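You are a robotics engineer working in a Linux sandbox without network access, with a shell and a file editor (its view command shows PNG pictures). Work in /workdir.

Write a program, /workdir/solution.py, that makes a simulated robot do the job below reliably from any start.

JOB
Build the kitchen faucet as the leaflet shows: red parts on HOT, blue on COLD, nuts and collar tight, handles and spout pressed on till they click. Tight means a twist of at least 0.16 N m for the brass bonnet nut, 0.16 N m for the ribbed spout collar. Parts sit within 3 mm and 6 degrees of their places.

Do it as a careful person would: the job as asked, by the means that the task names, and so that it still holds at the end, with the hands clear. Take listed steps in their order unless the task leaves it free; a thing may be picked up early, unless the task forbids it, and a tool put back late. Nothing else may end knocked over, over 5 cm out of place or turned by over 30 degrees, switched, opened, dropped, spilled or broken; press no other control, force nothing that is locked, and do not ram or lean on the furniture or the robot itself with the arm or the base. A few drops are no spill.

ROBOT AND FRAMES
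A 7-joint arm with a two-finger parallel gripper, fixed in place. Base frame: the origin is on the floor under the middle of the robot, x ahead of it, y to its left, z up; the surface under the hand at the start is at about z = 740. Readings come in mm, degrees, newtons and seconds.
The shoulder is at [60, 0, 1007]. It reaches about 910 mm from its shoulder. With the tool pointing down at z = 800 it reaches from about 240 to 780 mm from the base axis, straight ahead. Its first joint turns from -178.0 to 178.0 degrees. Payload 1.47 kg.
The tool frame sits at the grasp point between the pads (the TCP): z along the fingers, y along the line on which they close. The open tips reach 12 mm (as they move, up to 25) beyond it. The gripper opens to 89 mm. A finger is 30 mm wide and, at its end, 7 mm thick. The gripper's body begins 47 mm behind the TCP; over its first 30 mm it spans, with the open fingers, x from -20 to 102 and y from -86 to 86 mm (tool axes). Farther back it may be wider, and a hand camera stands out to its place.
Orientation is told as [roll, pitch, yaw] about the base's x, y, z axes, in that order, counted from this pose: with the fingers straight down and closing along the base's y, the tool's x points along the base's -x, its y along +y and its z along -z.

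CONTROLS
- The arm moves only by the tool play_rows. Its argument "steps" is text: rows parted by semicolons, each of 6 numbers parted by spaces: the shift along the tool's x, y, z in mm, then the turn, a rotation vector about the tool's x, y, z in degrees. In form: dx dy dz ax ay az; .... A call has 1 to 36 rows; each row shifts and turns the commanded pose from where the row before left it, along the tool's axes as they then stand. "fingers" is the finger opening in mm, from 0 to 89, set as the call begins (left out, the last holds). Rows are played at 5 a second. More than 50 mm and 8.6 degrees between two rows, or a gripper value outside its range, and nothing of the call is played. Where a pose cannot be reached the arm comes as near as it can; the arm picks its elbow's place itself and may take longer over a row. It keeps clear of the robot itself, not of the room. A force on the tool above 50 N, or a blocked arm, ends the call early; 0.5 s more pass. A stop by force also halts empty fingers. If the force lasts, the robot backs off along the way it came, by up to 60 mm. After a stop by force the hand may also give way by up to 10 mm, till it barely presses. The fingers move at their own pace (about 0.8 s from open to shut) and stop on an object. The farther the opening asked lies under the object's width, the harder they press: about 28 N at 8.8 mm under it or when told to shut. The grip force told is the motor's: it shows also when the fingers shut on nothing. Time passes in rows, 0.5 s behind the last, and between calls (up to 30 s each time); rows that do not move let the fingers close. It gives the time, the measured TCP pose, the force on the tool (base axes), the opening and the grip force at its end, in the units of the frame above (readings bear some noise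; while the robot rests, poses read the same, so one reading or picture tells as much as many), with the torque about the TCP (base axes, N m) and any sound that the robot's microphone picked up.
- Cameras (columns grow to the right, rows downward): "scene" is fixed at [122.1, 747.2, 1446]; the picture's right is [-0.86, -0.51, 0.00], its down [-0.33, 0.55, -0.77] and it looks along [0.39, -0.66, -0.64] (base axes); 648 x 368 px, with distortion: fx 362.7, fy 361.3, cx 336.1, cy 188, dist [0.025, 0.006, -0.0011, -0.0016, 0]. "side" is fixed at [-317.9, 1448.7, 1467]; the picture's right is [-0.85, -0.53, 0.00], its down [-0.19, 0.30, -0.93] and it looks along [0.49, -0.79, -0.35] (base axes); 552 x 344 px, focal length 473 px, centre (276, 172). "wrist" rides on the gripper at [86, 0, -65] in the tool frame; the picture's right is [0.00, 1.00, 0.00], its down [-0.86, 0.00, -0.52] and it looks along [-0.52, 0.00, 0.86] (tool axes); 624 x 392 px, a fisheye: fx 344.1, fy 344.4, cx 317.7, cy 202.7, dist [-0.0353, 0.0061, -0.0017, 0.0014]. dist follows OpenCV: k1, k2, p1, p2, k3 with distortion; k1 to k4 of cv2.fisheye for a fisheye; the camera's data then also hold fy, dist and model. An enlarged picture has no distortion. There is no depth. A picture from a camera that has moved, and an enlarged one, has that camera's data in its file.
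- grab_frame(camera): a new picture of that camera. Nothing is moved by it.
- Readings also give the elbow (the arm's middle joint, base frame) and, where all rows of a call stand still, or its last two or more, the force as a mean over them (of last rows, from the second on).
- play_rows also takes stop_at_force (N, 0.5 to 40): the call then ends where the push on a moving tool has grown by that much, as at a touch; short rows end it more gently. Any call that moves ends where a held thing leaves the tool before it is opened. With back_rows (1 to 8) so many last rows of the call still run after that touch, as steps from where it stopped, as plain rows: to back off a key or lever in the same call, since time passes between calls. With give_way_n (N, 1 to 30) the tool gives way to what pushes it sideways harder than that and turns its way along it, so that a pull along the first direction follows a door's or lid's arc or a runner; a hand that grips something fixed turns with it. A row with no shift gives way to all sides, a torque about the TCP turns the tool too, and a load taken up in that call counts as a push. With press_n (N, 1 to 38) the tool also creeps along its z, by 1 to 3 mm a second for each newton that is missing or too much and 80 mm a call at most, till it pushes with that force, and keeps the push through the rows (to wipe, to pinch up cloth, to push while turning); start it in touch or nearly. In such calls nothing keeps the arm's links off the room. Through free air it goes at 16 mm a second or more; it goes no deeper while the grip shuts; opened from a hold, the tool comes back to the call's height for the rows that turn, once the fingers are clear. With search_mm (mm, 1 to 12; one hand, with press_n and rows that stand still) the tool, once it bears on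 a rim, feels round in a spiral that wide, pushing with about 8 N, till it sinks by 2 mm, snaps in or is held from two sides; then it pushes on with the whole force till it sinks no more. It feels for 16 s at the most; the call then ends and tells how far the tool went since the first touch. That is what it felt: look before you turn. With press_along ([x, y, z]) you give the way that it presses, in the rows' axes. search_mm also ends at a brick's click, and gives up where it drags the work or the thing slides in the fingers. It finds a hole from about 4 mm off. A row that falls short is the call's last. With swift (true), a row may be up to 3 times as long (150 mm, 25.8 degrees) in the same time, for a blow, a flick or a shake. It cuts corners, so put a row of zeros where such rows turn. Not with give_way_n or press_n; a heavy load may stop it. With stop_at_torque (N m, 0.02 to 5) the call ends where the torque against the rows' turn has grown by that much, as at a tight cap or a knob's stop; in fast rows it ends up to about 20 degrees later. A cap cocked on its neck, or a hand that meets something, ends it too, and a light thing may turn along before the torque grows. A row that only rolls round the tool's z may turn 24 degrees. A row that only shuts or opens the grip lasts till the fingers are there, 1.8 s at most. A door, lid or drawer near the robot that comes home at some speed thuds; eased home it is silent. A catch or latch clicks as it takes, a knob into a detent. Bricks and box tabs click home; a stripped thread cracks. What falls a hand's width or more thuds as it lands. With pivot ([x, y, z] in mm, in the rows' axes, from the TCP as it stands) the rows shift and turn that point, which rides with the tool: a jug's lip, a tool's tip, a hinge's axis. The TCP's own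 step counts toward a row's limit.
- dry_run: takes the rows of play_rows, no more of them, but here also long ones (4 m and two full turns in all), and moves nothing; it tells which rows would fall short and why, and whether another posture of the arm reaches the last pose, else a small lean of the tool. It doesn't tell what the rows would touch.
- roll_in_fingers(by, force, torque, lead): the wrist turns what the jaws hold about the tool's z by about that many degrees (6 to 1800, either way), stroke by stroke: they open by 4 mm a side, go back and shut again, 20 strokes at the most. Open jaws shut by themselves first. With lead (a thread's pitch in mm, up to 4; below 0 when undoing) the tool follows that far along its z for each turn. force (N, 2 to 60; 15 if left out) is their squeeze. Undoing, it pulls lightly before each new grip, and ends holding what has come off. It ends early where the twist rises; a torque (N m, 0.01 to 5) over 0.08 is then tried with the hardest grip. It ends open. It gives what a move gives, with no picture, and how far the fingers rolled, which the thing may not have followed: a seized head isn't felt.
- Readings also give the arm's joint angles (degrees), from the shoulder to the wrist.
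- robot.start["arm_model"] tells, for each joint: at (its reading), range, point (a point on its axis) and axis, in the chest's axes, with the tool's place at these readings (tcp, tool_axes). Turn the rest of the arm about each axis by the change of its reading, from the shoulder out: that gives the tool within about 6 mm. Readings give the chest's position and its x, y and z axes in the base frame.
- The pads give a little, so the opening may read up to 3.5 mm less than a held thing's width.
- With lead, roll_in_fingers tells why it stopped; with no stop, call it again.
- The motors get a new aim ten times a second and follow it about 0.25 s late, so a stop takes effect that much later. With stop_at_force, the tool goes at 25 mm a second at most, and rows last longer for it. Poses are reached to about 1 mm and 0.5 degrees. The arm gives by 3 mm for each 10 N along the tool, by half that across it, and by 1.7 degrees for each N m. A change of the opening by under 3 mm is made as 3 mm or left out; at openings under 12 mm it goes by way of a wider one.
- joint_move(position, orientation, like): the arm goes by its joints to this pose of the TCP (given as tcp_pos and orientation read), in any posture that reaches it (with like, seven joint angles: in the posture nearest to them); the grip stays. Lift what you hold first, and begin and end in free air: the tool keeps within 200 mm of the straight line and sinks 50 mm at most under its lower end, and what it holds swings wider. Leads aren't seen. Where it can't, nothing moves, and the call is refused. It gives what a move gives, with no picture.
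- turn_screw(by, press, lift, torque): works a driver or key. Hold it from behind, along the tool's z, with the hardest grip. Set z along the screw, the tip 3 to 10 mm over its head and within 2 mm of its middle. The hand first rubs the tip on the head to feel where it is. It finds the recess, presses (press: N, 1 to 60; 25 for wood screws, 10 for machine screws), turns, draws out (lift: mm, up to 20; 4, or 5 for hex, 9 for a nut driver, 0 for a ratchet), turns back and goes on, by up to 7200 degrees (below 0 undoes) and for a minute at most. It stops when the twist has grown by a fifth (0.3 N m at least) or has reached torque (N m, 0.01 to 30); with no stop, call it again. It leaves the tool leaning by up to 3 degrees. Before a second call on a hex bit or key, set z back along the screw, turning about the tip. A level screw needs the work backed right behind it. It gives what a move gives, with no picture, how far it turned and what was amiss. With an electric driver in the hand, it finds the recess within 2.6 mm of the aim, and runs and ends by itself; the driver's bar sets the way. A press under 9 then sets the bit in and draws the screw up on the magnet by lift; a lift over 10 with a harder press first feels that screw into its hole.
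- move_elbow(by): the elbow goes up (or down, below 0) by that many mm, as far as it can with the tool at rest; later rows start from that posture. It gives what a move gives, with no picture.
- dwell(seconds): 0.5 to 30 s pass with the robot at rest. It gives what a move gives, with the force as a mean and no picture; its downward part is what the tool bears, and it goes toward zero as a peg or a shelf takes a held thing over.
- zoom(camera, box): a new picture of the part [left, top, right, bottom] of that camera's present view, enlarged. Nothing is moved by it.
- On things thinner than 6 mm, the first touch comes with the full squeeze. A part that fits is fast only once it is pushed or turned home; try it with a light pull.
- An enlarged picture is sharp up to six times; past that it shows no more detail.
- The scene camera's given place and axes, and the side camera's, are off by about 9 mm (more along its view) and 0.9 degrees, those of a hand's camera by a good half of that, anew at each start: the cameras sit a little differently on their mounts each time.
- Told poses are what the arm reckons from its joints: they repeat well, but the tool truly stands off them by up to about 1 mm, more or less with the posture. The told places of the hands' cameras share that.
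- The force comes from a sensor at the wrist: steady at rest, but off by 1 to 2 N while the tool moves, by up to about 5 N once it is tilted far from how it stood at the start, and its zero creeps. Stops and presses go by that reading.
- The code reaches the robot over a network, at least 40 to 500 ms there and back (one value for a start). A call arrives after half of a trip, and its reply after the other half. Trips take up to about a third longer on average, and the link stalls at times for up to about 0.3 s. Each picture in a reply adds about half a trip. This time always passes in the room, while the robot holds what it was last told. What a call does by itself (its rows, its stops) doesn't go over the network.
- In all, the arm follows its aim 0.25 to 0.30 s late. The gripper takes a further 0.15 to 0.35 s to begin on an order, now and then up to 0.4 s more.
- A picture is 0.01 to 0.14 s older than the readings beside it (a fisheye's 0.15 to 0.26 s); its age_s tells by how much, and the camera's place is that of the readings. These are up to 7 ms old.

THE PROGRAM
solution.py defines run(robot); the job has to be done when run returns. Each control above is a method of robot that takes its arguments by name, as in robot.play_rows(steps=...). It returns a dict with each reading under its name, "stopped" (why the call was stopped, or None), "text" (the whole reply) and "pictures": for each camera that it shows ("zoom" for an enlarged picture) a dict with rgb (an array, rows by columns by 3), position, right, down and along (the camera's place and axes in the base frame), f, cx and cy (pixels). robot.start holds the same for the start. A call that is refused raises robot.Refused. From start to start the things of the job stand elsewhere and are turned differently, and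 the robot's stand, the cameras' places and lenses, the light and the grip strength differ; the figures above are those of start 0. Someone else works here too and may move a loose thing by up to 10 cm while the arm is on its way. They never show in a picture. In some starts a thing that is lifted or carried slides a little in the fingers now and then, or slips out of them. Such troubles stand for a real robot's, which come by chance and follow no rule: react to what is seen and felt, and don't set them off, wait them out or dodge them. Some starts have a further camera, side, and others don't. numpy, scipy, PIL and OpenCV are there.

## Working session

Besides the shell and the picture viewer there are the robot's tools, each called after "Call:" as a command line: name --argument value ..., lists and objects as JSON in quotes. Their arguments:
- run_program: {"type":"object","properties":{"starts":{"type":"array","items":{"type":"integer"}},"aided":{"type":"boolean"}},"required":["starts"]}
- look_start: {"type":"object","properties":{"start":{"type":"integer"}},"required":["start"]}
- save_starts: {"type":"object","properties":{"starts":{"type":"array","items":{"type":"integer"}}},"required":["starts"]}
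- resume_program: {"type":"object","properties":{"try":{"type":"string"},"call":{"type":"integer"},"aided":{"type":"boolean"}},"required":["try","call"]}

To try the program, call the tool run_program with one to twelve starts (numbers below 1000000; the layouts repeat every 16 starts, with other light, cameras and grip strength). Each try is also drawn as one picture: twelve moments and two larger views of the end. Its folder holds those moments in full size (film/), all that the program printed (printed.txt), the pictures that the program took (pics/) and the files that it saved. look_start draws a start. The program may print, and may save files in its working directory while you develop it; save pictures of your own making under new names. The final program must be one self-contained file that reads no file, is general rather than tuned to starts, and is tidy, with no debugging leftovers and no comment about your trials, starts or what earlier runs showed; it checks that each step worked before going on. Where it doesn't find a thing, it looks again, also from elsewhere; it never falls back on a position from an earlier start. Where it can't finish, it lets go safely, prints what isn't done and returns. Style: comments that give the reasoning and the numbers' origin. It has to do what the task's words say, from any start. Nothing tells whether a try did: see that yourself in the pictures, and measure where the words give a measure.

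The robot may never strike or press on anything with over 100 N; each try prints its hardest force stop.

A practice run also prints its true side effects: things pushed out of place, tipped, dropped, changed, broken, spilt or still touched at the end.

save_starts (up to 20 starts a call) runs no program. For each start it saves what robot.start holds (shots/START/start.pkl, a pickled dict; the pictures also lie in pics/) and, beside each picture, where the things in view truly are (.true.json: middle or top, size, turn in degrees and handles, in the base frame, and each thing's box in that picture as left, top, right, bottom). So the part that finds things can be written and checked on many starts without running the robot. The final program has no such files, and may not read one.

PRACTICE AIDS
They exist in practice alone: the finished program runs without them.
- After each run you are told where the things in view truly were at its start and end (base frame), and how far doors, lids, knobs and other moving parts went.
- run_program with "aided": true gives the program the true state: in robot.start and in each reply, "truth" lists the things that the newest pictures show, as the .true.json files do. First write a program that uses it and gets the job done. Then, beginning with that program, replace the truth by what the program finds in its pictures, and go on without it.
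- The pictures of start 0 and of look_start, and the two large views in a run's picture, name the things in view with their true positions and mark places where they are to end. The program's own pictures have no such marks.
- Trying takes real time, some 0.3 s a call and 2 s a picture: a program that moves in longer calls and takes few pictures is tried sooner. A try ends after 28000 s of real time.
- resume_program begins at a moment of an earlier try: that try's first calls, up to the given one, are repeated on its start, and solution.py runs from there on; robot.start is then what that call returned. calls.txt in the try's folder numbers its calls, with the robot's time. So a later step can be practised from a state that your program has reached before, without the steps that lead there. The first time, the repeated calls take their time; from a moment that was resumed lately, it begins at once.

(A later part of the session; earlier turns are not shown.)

```bash
cd /workdir && wc -l dev/src/* && cat dev/build.sh && cat dev/hooks.py
```

```text
  107 dev/src/10_head.py
  186 dev/src/20_solids.py
  166 dev/src/30_shapes.py
  228 dev/src/40_vision.py
   86 dev/src/45_finding.py
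  273 dev/src/50_motion.py
  226 dev/src/60_bench.py
   68 dev/src/70_grips.py
  321 dev/src/80_hand.py
  214 dev/src/90_job.py
 1875 total
#!/bin/bash
# build.sh: development build with logging; build.sh final: without
cd /workdir; cat dev/src/*.py > dev/prog.py
if [ "$1" = final ]; then grep -vE '^\s*trace(_[a-z]+)?\(' dev/prog.py | sed 's/make_job(robot)/Job(robot)/' > solution.py
else cat dev/prog.py dev/hooks.py "$@" > solution.py; fi
python3 -m py_compile solution.py

# ---- dev hooks
import pickle as _pk, time as _tm
_N=[0]
_look=Arm.look
def _look2(self,*a,**k):
    v=_look(self,*a,**k); _N[0]+=1
    d={k:getattr(v,k) for k in ('told','focal','centre','fisheye','tool')}
    d.update(gap=self.gap,mount=self.mount.copy(),png=cv2.imencode('.png',v.rgb)[1],load=self.load and (self.load[0].kind,self.load[0].colour,self.load[1]),
             things=[(t.kind,t.colour,t.frame,t.mounted) for t in _JOB[0].things])
    _pk.dump(d,open('view%03d.pkl'%_N[0],'wb')); v.number=_N[0]
    return v
Arm.look=_look2
_call=Arm.call
_STD=('clock','tcp_pos','orientation','ft_force','moment','finger_gap','finger_force','joint angles','elbow','chest position','chest axes',"joints allow a turn about the tool's z of",'stops so far','mean force')
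def _extra(r): return [l[:200] for l in r['text'].split('\n') if l.split(':')[0] not in _STD and 'as much as was asked' not in l and 'amount asked' not in l]
def _call2(self,control,**k):
    try: _call(self,control,**k)
    finally:
        if _extra(self.reading) and control not in ('move_elbow','joint_move'): show(self,control)
Arm.call=_call2
_LOG=open('log.txt','w',buffering=1)
def trace(*a): print(*a,file=_LOG)
_print=print
def print(*a,**k):
    _print(*a,**k)
    if 'file' not in k: _print('!!',*a,file=_LOG)
def show(arm,tag=''):
    r=arm.reading
    trace('  ##',tag,r['clock'],r['tcp_pos'],r['orientation'],'F',r['ft_force'],'M',r['moment'],'gap',r['finger_gap'],_extra(r) or '')
np.set_printoptions(precision=2,suppress=True,linewidth=200)
class Counting:
    def __init__(s,robot,n=0): s._r=robot; s.n=n; s.start=robot.start; s.Refused=robot.Refused
    def __getattr__(s,k):
        f=getattr(s._r,k)
        def g(**a):
            r=f(**a); s.n+=1; return r
        return g
_JOB=[None]; _REF=[np.zeros(3)]; _T0=_tm.time()
def make_job(robot):
    _JOB[0]=Job(Counting(robot)); return _JOB[0]
def trace_line(b,part):
    a=b.arm; _REF[0]=carry(inverse(b.deck.frame),(a.pose@a.load[1])[:3,3] if a.load else a.pose[:3,3]-(tip_reach(0)+part.shape.height)*UP)-carry(inverse(b.deck.frame),a.pose[:3,3])-(0,part.post,0)
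def trace_push(a,line,load):
    D=_JOB[0].deck.frame
    trace('      p',np.round(carry(inverse(D),a.pose[:3,3])+_REF[0],1),np.round(D[:3,:3].T@load,1),round(apart(a.pose,line)[1],1))
def trace_hold(thing,view,frame,was,pads,found,m):
    move=inverse(pads)@frame@inverse(was)@pads
    trace('  in hand',thing,view.number,round(m,2),np.array([f[0] for f in found]),move[:3,3],Rotation.from_matrix(move[:3,:3]).as_rotvec(degrees=True))
def trace_fail(b):
    import traceback; trace(traceback.format_exc()[-700:]); show(b.arm,'at failure')
def trace_ck(b,name):
    a=b.arm; r,o=a.robot,a.obstacles; a.robot=a.obstacles=None; sh=b.axis_shifts; b.axis_shifts=dict(sh); rd=a.reading; a.reading=None
    class P(_pk.Pickler):
        def persistent_id(s,x): return ('shape',[k for k,v in SHAPES.items() if v is x][0]) if isinstance(x,Shape) else ('cls',x.__name__) if x in (Job,Arm,Thing,Kinematics) else None
    P.persistent_id=lambda s,x:(('shape',[k for k,v in SHAPES.items() if v is x][0]) if isinstance(x,Shape) else ('cls',x.__name__) if isinstance(x,type) and x.__name__ in ('Job','Arm','Thing','Kinematics') else None)
    P(open('ck_%s.pkl'%name,'wb')).dump((b,r.n,_N[0]))
    a.robot,a.obstacles,b.axis_shifts,a.reading=r,o,sh,rd
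    trace('CK',name,'call',r.n,'t',rd['clock'],'real',round(_tm.time()-_T0))
def restore(robot,path):
    class U(_pk.Unpickler):
        def persistent_load(s,p): return SHAPES[p[1]] if p[0]=='shape' else globals()[p[1]]
    b,n,_N[0]=U(open(path,'rb')).load(); a=b.arm; a.robot=Counting(robot,n); a.obstacles=b.solids
    a.reading=robot.start if 'tcp_pos' in robot.start else a.robot.dwell(seconds=.5)
    sh=collections.defaultdict(lambda:np.zeros(3)); sh.update(b.axis_shifts); b.axis_shifts=sh; _JOB[0]=b
    return b
```

```bash
cd /workdir && cat dev/src/10_head* dev/src/30_shapes* dev/src/50_motion*
```

```text
"""Builds the kitchen faucet as its leaflet shows.

Order: deck plate, cartridges, nuts and collar, bell covers, handles, spout.
Every thing is found in the wrist camera's pictures by fitting its known edges.
Every move is checked against a model of the hand, the arm and the things found.
Units are mm, degrees, N and N m. A pose is a 4 x 4 matrix in the base frame.
"""
import collections
import functools
import itertools
import math
import re

import cv2
import numpy as np
from scipy.optimize import least_squares
from scipy.spatial.transform import Rotation

UP = np.array([0.0, 0.0, 1.0])
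FINGERS_DOWN = np.diag([1.0, -1.0, -1.0])   # tool axes with the camera on the +x side
TOLD_ZERO = np.diag([-1.0, 1.0, -1.0])      # tool axes at the told orientation [0, 0, 0]
NOMINAL_BENCH = 740.0                       # from the task; measured once the deck is found


class Trouble(Exception):
    """A step did not work out; the caller may try it again."""


class Unreachable(Trouble):
    """No safe pose or way was found; nothing has moved."""


# ---------------------------------------------------------------- geometry

def turn(axis, degrees):
    return Rotation.from_euler(axis, degrees, degrees=True).as_matrix()


def pose(place=(0, 0, 0), axes=None):
    result = np.eye(4)
    result[:3, 3] = place
    if axes is not None:
        result[:3, :3] = axes
    return result


def upright(x, y, z, yaw=0.0):
    return pose((x, y, z), turn('z', yaw))


def nudge(step):
    """The pose of a shift and a rotation vector."""
    return pose(step[:3], Rotation.from_rotvec(step[3:], degrees=True).as_matrix())


def shifted(frame, by):
    return pose(frame[:3, 3] + by, frame[:3, :3])


def inverse(frame):
    return pose(-frame[:3, :3].T @ frame[:3, 3], frame[:3, :3].T)


def carry(frame, points):
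    return np.asarray(points, float) @ frame[:3, :3].T + frame[:3, 3]


def length(vectors):
    return np.linalg.norm(vectors, axis=-1)


def unit(vectors):
    return vectors / (length(vectors)[..., None] + 1e-12)


def wrap(degrees, period=360.0):
    return (degrees + period / 2) % period - period / 2


def bearing(vector):
    return math.degrees(math.atan2(vector[1], vector[0]))


def yaw_of(frame):
    return bearing(frame[:3, 0])


def lean_of(frame):
    return math.degrees(math.acos(np.clip(frame[2, 2], -1, 1)))


def apart(a, b):
    """Distance and angle between two poses."""
    angle = Rotation.from_matrix(a[:3, :3].T @ b[:3, :3]).magnitude()
    return length(a[:3, 3] - b[:3, 3]), math.degrees(angle)


def tool_axes(heading, pitch=0.0):
    """The camera's side faces `heading`; pitch swings the fingers toward that side."""
    return turn('z', heading) @ FINGERS_DOWN @ turn('y', pitch)


def spread(reach, step):
    """Values from -reach to reach, through 0."""
    count = int(round(reach / step))
    return np.arange(-count, count + 1) * float(step)


# ---------------------------------------------------------------- the things
# All sizes were measured in enlarged pictures. A thing's origin is the middle of its foot.
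# A curve is (points, tangents, radii): a sharp edge has radius 0; a round bar is given
# by its axis, because its outline depends on where it is seen from.

def ring(radius, z, x=0.0, y=0.0, start=0.0, span=360.0):
    count = int(span / 360 * (20 + 1.2 * radius))
    angle = np.radians(start + (np.arange(count) + 0.5) * span / count)
    cos, sin, zero = np.cos(angle), np.sin(angle), np.zeros(count)
    return np.c_[x + radius * cos, y + radius * sin, zero + z], np.c_[-sin, cos, zero], zero


def line(start, end, count, radius=0.0):
    start, end = np.array(start, float), np.array(end, float)
    points = start + ((np.arange(count) + 0.5) / count)[:, None] * (end - start)
    return points, np.tile(unit(end - start), (count, 1)), np.full(count, float(radius))


def outline(corners, spacing):
    corners = np.array(corners, float)
    return [line(a, b, max(2, int(length(b - a) / spacing))) for a, b in zip(corners, np.roll(corners, -1, 0))]


def oblong(x, y, z, half_x, half_y, spacing):
    return outline([(x + i * half_x, y + j * half_y, z) for i, j in ((1, 1), (-1, 1), (-1, -1), (1, -1))], spacing)


class Shape:
    def __init__(self, curves, blocks, period=0.0, paint=None):
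        """period: the turn about z after which it looks the same; 0 for a round thing.

        paint: points on its red or blue part.
        """
        self.paint = paint
        self.points, self.tangents, self.radii = (np.concatenate(c) for c in zip(*curves))
        self.blocks, self.period = blocks, period
        self.solids = Solids(blocks)
        self.skin = skin(blocks, 9.0 if np.ptp(self.points, axis=0).max() < 300 else 40.0)
        self.middle = (self.skin.min(0) + self.skin.max(0)) / 2
        self.height = self.skin[:, 2].max()

    def edges(self, eye):
        """Points and tangents of the edges that face an eye in the thing's own frame."""
        bar = self.radii > 0
        aside = unit(np.cross(self.tangents, self.points - eye)) * self.radii[:, None]
        points = np.vstack([self.points + aside, (self.points - aside)[bar]])
        tangents = np.vstack([self.tangents, self.tangents[bar]])
        seen = ~self.solids.hide(points, eye) & (length(np.cross(tangents, unit(points - eye))) > 0.25)
        return points[seen], tangents[seen]


DECK_HEIGHT = 80.0       # its top over the bench
VALVE_SPACING = 101.6    # middle pipe to valve pipes
VALVE_TOP, MIDDLE_TOP = 33.4, 35.5
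LABEL_X = -48.0
SPOUT_BEND, SPOUT_STEM = 55.0, 151.5    # radius of the gooseneck, and the height where it begins

# The deck is screwed to the bench. In its frame, as measured in pictures: the bench's front
# edge and its near end, and the next workplace (a flat cover, small parts, then tall things).
BENCH_FRONT, BENCH_END = -229.0, -369.0
NEXT_WORKPLACE = [block((-95, 420, -71), (100, 33, 9)), block((110, 520, -57), (340, 80, 23)),
                  block((110, 880, 60), (340, 300, 140))]


def deck_shape():
    """Origin on the top, at the middle pipe. The labels lie toward -x."""
    curves = [ring(13.67, MIDDLE_TOP), ring(9.6, MIDDLE_TOP)]
    blocks = [block((0, 0, -10), (64, 158, 10)), drum(13.6, 0, MIDDLE_TOP), block((0, 0, -76), (12, 182, 4))]
    for y in (VALVE_SPACING, -VALVE_SPACING):
        curves += [ring(13.67, VALVE_TOP, y=y), ring(11.7, VALVE_TOP, y=y)] + oblong(LABEL_X, y, 0, 10, 22, 3)
        blocks += [drum(13.6, 0, VALVE_TOP, y=y), block((0, np.sign(y) * 147, -50), (61, 11, 30))]
    return Shape(curves, blocks, 360)


def holder_shape():
    """Origin under the spout's hole; the strip with the two empty holes runs toward -x."""
    curves = oblong(0, 0, 33.5, 30, 25, 4) + [ring(10.5, 15.5, x=-95), ring(10.5, 15.5, x=-155), ring(3.6, 15.5, x=-49.7)]
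    curves += [line((-35, y, 15.5), (-185, y, 15.5), 25) for y in (-25, 25)] + [line((-185, -25, 15.5), (-185, 25, 15.5), 10)]
    return Shape(curves, [block((0, 0, 17), (30, 25, 17)), block((-107, 0, 8), (78, 25, 8))], 360)


def leaflet_shape():
    """An A3 board that leans back toward +x on a flat foot. Origin: middle of its front edge."""
    back, top = 142.0, 265.0
    lean = turn('y', math.degrees(math.atan2(back, top)))
    face = block(np.array([back / 2, 0, top / 2]) + 5 * lean[:, 0], (5, 210, 150), axes=lean)
    foot = block((97, 0, 0), (97, 210, 4))
    return Shape(outline([(0, -210, 4), (0, 210, 4), (back, 210, top), (back, -210, top)], 8), [face, foot], 360)


def plate_shape():
    curves = [ring(14.5, 12, x=x) for x in (-VALVE_SPACING, 0, VALVE_SPACING)]
    curves += [line((-100, y, 11), (100, y, 11), 20) for y in (-27.3, 27.3)]
    curves += [ring(27.3, 11, 100, 0, -90, 180), ring(27.3, 11, -100, 0, 90, 180)]
    return Shape(curves, [block((0, 0, 5.5), (128, 28, 5.5), 28)], 180)


def cartridge_shape():
    curves = [ring(3, 62), ring(10.15, 26.3), ring(10.15, 19), ring(10.1, 6.5), ring(10.15, 4),
              line((0, 0, 2), (0, 0, 26), 8, 10.1), line((0, 0, 27), (0, 0, 42), 8, 8), line((0, 0, 45), (0, 0, 61), 8, 4)]
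    return Shape(curves, [drum(10.1, 0, 26.3), drum(8, 26.3, 43), drum(4, 43, 61.5)],
                 paint=np.vstack([ring(8.1, 35)[0], ring(6, 43.1)[0]]))


def nut_shape():
    corners = [turn('z', 60 * k) @ (19.65, 0, 15) for k in range(6)]
    slabs = [block((0, 0, 7.5), (9.8, 17, 7.5), axes=turn('z', 60 * k)) for k in range(3)]
    return Shape([ring(8.7, 15)] + outline(corners, 2.4), slabs, 60)


def collar_shape():
    return Shape([ring(19, 30), ring(10.5, 30)], [drum(19, 0, 30)])


def bell_shape():
    return Shape([ring(8.7, 36), ring(16, 36), ring(22.5, 31)],
                 [drum(24.5, 0, 24), drum(22.5, 24, 31), drum(16, 31, 36)])


def handle_shape():
    curves, blocks = [ring(9, 33), ring(12, 29)], [drum(12, 0, 29), drum(9, 29, 33)]
    for k in range(4):
        way = turn('z', 90 * k)[:, 0]
        hub = 25 * UP
        curves += [line(hub + 13 * way, hub + 22 * way, 5, 4.2), line(hub + 24.5 * way, hub + 26.5 * way, 1, 5.2)]
        blocks += [rod(hub + 11 * way, hub + 23 * way, 4.2), rod(hub + 23 * way, hub + 29 * way, 5)]
    return Shape(curves, blocks, 90, ring(5, 33.1)[0])


def spout_shape():
    """Origin at the tip of the spigot; the gooseneck bends toward +x."""
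    bend = [np.array([SPOUT_BEND * (1 - math.cos(a)), 0, SPOUT_STEM + SPOUT_BEND * math.sin(a)])
            for a in np.radians(np.arange(0, 181, 15))]
    mouth = 2 * SPOUT_BEND
    curves = [line((0, 0, 50), bend[0], 14, 9), line((mouth, 0, 130), bend[-1], 5, 10)]
    curves += [line(a, b, 4, 9) for a, b in zip(bend, bend[1:])]
    blocks = [drum(9, 0, SPOUT_STEM), drum(13.5, 33, 42), drum(9, 139, SPOUT_STEM, x=mouth),
              drum(12, 125, 139, x=mouth)] + [rod(a, b, 9) for a, b in zip(bend[::2], bend[2::2])]
    return Shape(curves, blocks, 360)


SHAPES = {'deck': deck_shape(), 'holder': holder_shape(), 'leaflet': leaflet_shape(), 'plate': plate_shape(),
          'cartridge': cartridge_shape(), 'nut': nut_shape(), 'collar': collar_shape(), 'bell': bell_shape(),
          'handle': handle_shape(), 'spout': spout_shape()}


class Thing:
    def __init__(self, kind, frame=None, colour=None):
        self.kind, self.frame, self.colour = kind, frame, colour
        self.shape = SHAPES[kind]
        self.last_seen = None       # a point, while the thing is being looked for
        self.post = None            # y of the pipe that it belongs on
        self.mounted = False        # it is on that pipe, though perhaps not home yet

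    def __str__(self):
        return f'{self.colour} {self.kind}' if self.colour else self.kind

    @property
    def middle(self):
        return carry(self.frame, self.shape.middle)

    @property
    def blocks(self):
        return [] if self.frame is None else placed(self.frame, self.shape.blocks)


# ---------------------------------------------------------------- moving

LIGHT_TOUCH = 5.0       # N; safely over the 2 N by which the force is off while the tool moves


class Arm:
    """Plans and plays moves that keep the hand, the arm and what it holds off the known things."""

    def __init__(self, robot, obstacles):
        self.robot, self.obstacles = robot, obstacles
        self.reading = robot.start
        self.kinematics = Kinematics(robot.start)
        self.mount = np.zeros(6)
        self.lens = robot.start['pictures']['wrist']
        self.start = self.pose
        self.load = None        # (thing, its pose in the tool frame)
        self.asked_gap = self.gap
        self.clicks = 0

    @property
    def pose(self):
        return pose(self.reading['tcp_pos'], turn('xyz', self.reading['orientation']) @ TOLD_ZERO)

    @property
    def gap(self):
        return self.reading['finger_gap']

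    @property
    def force(self):
        return np.array(self.reading['ft_force'])

    def call(self, control, **arguments):
        self.reading = getattr(self.robot, control)(**arguments)
        self.clicks += bool(re.search(r'\bclick', self.reading['text']))
        if self.load and self.gap < self.asked_gap + 2:     # the fingers have shut on nothing
            thing, hold = self.load
            self.load, thing.frame, thing.last_seen = None, None, (self.pose @ hold)[:3, 3]
            raise Trouble(f'the {thing} slipped out of the fingers')

    # Poses are interpolated round the shoulder, and the heading is counted from the line of
    # reach. So a move neither cuts through the robot nor winds the last joint past its end.

    def polar(self, frame):
        out = frame[:3, 3] - self.kinematics.shoulder
        heading, pitch, roll = Rotation.from_matrix(frame[:3, :3] @ FINGERS_DOWN).as_euler('ZYX', degrees=True)
        return np.array([length(out[:2]), bearing(out), frame[2, 3], wrap(heading - bearing(out)), -pitch, roll])

    def from_polar(self, values):
        reach, azimuth, z, heading, pitch, roll = np.atleast_2d(values).T
        frames = np.tile(np.eye(4), (len(z), 1, 1))
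        frames[:, :3, :3] = turn('ZYX', np.c_[azimuth + heading, -pitch, roll]) @ FINGERS_DOWN
        frames[:, :2, 3] = self.kinematics.shoulder[:2] + (reach * [np.cos(np.radians(azimuth)), np.sin(np.radians(azimuth))]).T
        frames[:, 2, 3] = z
        return frames

    def course(self, stops, step, angle):
        """Poses along some stops (polar), at most `step` mm and `angle` degrees apart."""
        values = []
        for a, b in zip(stops, stops[1:]):
            change = b - a
            way = length([change[0], math.radians(change[1]) * max(a[0], b[0]), change[2]])
            swing = length([change[1] + change[3], change[4], change[5]])
            values += list(np.linspace(a, b, math.ceil(max(way / step, swing / angle, 1e-9)) + 1)[1:])
        return self.from_polar(values)

    def room(self, frames, gap, solids, load=None, joints=None):
        """The least distance to the solids at each pose; of the forearm too if its joints are given."""
        frames, balls = np.asarray(frames), hand_balls(gap)
        if load is not None:
            balls = np.vstack([balls, np.pad(carry(load[1], load[0].shape.skin), ((0, 0), (0, 1)))])
        points = balls[:, :3] @ frames[:, :3, :3].transpose(0, 2, 1) + frames[:, None, :3, 3]
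        radii = balls[:, 3]
        if joints is not None:
            wrist, elbow, flange = joints[:, 5], joints[:, 3], frames[:, :3, 3] - 215 * frames[:, :3, 2]
            links = [wrist + share * (elbow - wrist) for share in np.linspace(0, 1, 8)] + [(wrist + flange) / 2]
            points, radii = np.concatenate([points, np.stack(links, 1)], 1), np.r_[radii, np.full(len(links), 62.0)]
        gaps = [solids.distance(some.reshape(-1, 3)).reshape(len(some), -1)
                for some in np.array_split(points, math.ceil(len(points) / 6))]
        return (np.vstack(gaps) - radii).min(1)

    def clearance(self, frames, gap, solids, load=None):
        """As room(), but -inf where the arm does not reach."""
        _, reached, joints = self.kinematics.solve(frames)
        result = np.full(len(frames), -np.inf)
        if reached.any():
            result[reached] = self.room(np.asarray(frames)[reached], gap, solids, load, joints[reached])
        return result

    def strain(self, frame):
        """A cost for poses that fold the arm up tightly or wind its last joint far round."""
        out = (frame[:3, 3] - self.kinematics.shoulder)[:2]
        wrist = out - WRIST_LENGTH * frame[:2, 2]
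        return 0.2 * max(0, 280 - wrist @ unit(out)) + 0.3 * max(0, abs(self.polar(frame)[3]) - 120)

    def routes(self, a, b):
        """Ways from a to b (polar), the simple and low ones first."""
        yield [a, b]
        lowest = min(a[2], b[2])
        for reach, height in sorted(itertools.product((900, 620, 520, 420), range(860, 1130, 40)),
                                    key=lambda item: item[1] - 0.3 * min(item[0], 700)):
            if height > lowest:
                over_a, over_b = (np.r_[min(p[0], reach), p[1], max(p[2], height), p[3:]] for p in (a, b))
                yield [a, over_a, over_b, b]
                yield [a, np.r_[a[:2], over_a[2:]], over_a, over_b, np.r_[b[:2], over_b[2:]], b]
        dice = np.random.default_rng(0)
        for _ in range(150):
            vias = [p + dice.uniform((-200, -12, 0, -30, -20, 0), (60, 12, 260, 30, 20, 0)) for p in (a, b)]
            yield [a] + vias + [b]

    def route(self, goal, gap):
        """The first way that keeps 25 mm of room, less only near ends that have less themselves."""
        solids, start = self.obstacles(), self.pose
        at_ends = self.room([start, goal], gap, solids, self.load)
        for stops in self.routes(self.polar(start), self.polar(goal)):
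            frames = self.course(stops, 15, 6)
            needed = np.minimum.reduce([np.full(len(frames), 25.0)] + [
                room - 2 + 0.1 * length(frames[:, :3, 3] - end[:3, 3]) for room, end in zip(at_ends, (start, goal))])
            if (self.room(frames[::4], gap, solids, self.load) >= needed[::4]).all():
                if (self.clearance(frames, gap, solids, self.load) >= needed - 4).all():
                    return stops
        raise Unreachable('no free way')

    def play(self, frames, **options):
        """Plays poses as rows. Returns why it was stopped, if it was."""
        for first in range(0, len(frames), 36):
            rows, last = [], self.pose if first == 0 else frames[first - 1]
            for frame in frames[first:first + 36]:
                step = inverse(last) @ frame
                rows.append(np.r_[step[:3, 3], Rotation.from_matrix(step[:3, :3]).as_rotvec(degrees=True)])
                last = frame
            self.call('play_rows', steps='; '.join(' '.join(f'{v:.3f}' for v in row) for row in rows), **options)
            if self.reading['stopped']:
                return self.reading['stopped']
        return None

    def straight(self, goal, step=20.0, **options):
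        start = self.pose
        way, angle = apart(start, goal)
        swing = Rotation.from_matrix(start[:3, :3].T @ goal[:3, :3]).as_rotvec()
        shares = np.linspace(0, 1, math.ceil(max(way / step, angle / 5, 1)) + 1)[1:]
        return self.play([pose(start[:3, 3] + share * (goal - start)[:3, 3],
                               start[:3, :3] @ Rotation.from_rotvec(share * swing).as_matrix())
                          for share in shares], **options)

    def settle(self, goal, points=((0, 0, 0),), within=0.3):
        """Nudges the tool till some points that ride with it are at their places, seen from above.

        The joints stick, so a pose is first reached only to about 1 mm, but it is read to 0.1 mm.
        """
        for _ in range(10):
            now = self.pose
            offs = carry(goal, points) - carry(now, points)
            off = offs.mean(0)
            askew = apart(now, goal)[1] > 0.7 or length((offs - off)[:, :2]).max() > within
            if length(off * (1, 1, 0.4)) < within and not askew:
                return
            if self.straight(goal if askew else shifted(now, 0.8 * off), stop_at_force=LIGHT_TOUCH):
                return

    def fingers(self, gap):
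        self.asked_gap = float(gap)
        self.call('play_rows', steps='; '.join(['0 0 0 0 0 0'] * 3), fingers=self.asked_gap)

    def push(self, line, force, floor, enough=lambda: False):
        """Pushes straight down, along the plumb line of a pose, with up to `force`; then eases off.

        It ends early with the TCP at the height `floor`, or when enough() says so. Returns the
        lowest pose. The arm gives by about 0.6 mm for each newton and also drifts outward under
        load, which jams a close fit. So it goes in short steps, each back toward the line and
        away from any side load.
        """
        tare, line = self.force, line.copy()
        self.straight(shifted(line, (floor - line[2, 3]) * UP), step=5, stop_at_force=3)
        start, asked = self.pose, np.zeros(3)
        for _ in range(70):
            now, load = self.pose, self.force - tare
            trace_push(self, line, load)
            if load[2] > force - 1 or now[2, 3] < floor + 0.5 or enough():
                break
            side = load * (1, 1, 0) * (length(load[:2]) > 1)
            line = shifted(line, 0.04 * side)
            step = 0.9 * (line - now)[:3, 3] + 0.25 * side
            step[2] = -np.clip((force - load[2]) / 2, 0.7, 2.5)
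            asked += step
            if self.play([shifted(now, step)]):     # after a stop, the aim is where the tool is
                start, asked = self.pose, np.zeros(3)
        lowest = self.pose
        # A seventh of the aim's lead is taken up by the joints' friction.
        self.straight(shifted(lowest, 0.86 * ((lowest - start)[:3, 3] - asked)), step=6)
        return lowest

    def travel(self, goal, gap=None):
        """Goes to a pose by a free way, setting the fingers as it starts."""
        options = {} if gap is None else {'fingers': float(gap)}
        stops = self.route(goal, max(self.gap, gap or 0))
        for leg in zip(stops, stops[1:]):
            if np.abs(leg[1] - leg[0]).max() > 0.1 or leg[1] is stops[-1]:
                stopped = self.play(self.course(leg, 35, 8), **options)
                if stopped:
                    raise Trouble(f'the move was stopped: {stopped}')
                self.raise_elbow()
        way, angle = apart(self.pose, goal)
        if way > 40 or angle > 10:
            raise Trouble('the arm fell short')
        if way > 3 or angle > 1.5:
            self.straight(goal)

    def withdraw(self, rise):
        """Backs the hand away from what it has let go, upward or along itself, whichever has more room."""
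        start, solids = self.pose, self.obstacles()
        ways = [UP, unit(UP - start[:3, 2]), -start[:3, 2]]
        ends = [[shifted(start, share * rise * way) for share in (0.1, 0.2, 0.4, 0.7, 1)] for way in ways]
        rooms = [min(4, self.clearance(frames, self.gap, solids).min()) for frames in ends]
        if self.straight(ends[int(np.argmax(rooms))][-1], stop_at_force=10):
            raise Trouble('the hand is caught')

    def raise_elbow(self):
        """The arm lets its elbow drift aside and down; the plans count on it being on top."""
        off = self.kinematics.solve([self.pose])[2][0, 3] - self.reading['elbow']
        if length(off) > 60 and off[2] > 4:
            self.call('move_elbow', by=float(off[2] + 8))

    def take_posture(self, goal):
        """By the joints, into the posture that the plans assume. Only for free air."""
        angles = self.kinematics.solve([goal])[0][0]
        told = Rotation.from_matrix(goal[:3, :3] @ TOLD_ZERO).as_euler('xyz', degrees=True)
        self.call('joint_move', position=goal[:3, 3].tolist(), orientation=told.tolist(), like=angles.tolist())

    def look(self, points=None):
        """A wrist picture; enlarged round some points if they are given."""
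        self.call('dwell', seconds=0.5)         # a picture is up to 0.26 s old
        if points is None:
            picture = self.robot.grab_frame(camera='wrist')['pictures']['wrist']
        else:
            whole = self.expected_view()
            pixels = whole.project(np.reshape(points, (-1, 3)))
            middle = np.clip((pixels.min(0) + pixels.max(0)) / 2, 52, whole.size - 52)
            half = max(52, np.ptp(pixels, axis=0).max() / 2 + 4)        # 52: six times, the sharpest
            box = np.r_[np.maximum(middle - half, 0), np.minimum(middle + half, whole.size)]
            picture = self.robot.zoom(camera='wrist', box=[int(v) for v in box])['pictures']['zoom']
        return View(picture, self.pose, self.gap, self.mount)

    def expected_view(self):
        """The camera as it stands now, for working out where things will show."""
        view = View(self.lens, self.pose, self.gap, self.mount)
        view.told = self.pose @ inverse(self.start) @ view.told
        view.set_mount(self.mount)
        return view

    def viewpoint(self, target, distances, cost, blocks=(), gap=89.0):
        """The free and reachable pose of least cost(heading, pitch, way to the eye) that sees the target."""
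        azimuth, options = bearing(target - self.kinematics.shoulder), []
        for heading, pitch, aim, distance in itertools.product(spread(150, 30), range(-15, 61, 15), (0, -15), distances):
            axes = tool_axes(azimuth + heading, pitch)
            back = -axes @ turn('y', -CAMERA_PITCH - aim)[:, 2]
            eye = target + distance * back
            frame = pose(eye - axes @ CAMERA_PLACE, axes)
            price = cost(heading, pitch, back) + 0.2 * abs(aim) + 0.1 * abs(distance - distances[0]) + self.strain(frame)
            options.append((price, eye, frame))
        options.sort(key=lambda option: option[0])
        solids, screens = self.obstacles(), Solids(blocks) if len(blocks) else None
        for first in range(0, len(options), 40):
            batch = options[first:first + 40]
            for (_, eye, frame), room in zip(batch, self.clearance([option[2] for option in batch], gap, solids)):
                if room > 20 and not (screens and screens.hide(target + lattice((-15, 15), (-15, 15)), eye).any()):
                    return frame
        raise Unreachable('no place to look from')


def seen_from(way):
    """Cost of a viewpoint: its angle from the wanted way to the eye, and a little for a turned wrist."""
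    return lambda heading, pitch, back: math.degrees(math.acos(min(1, back @ way))) + 0.08 * abs(heading)
```

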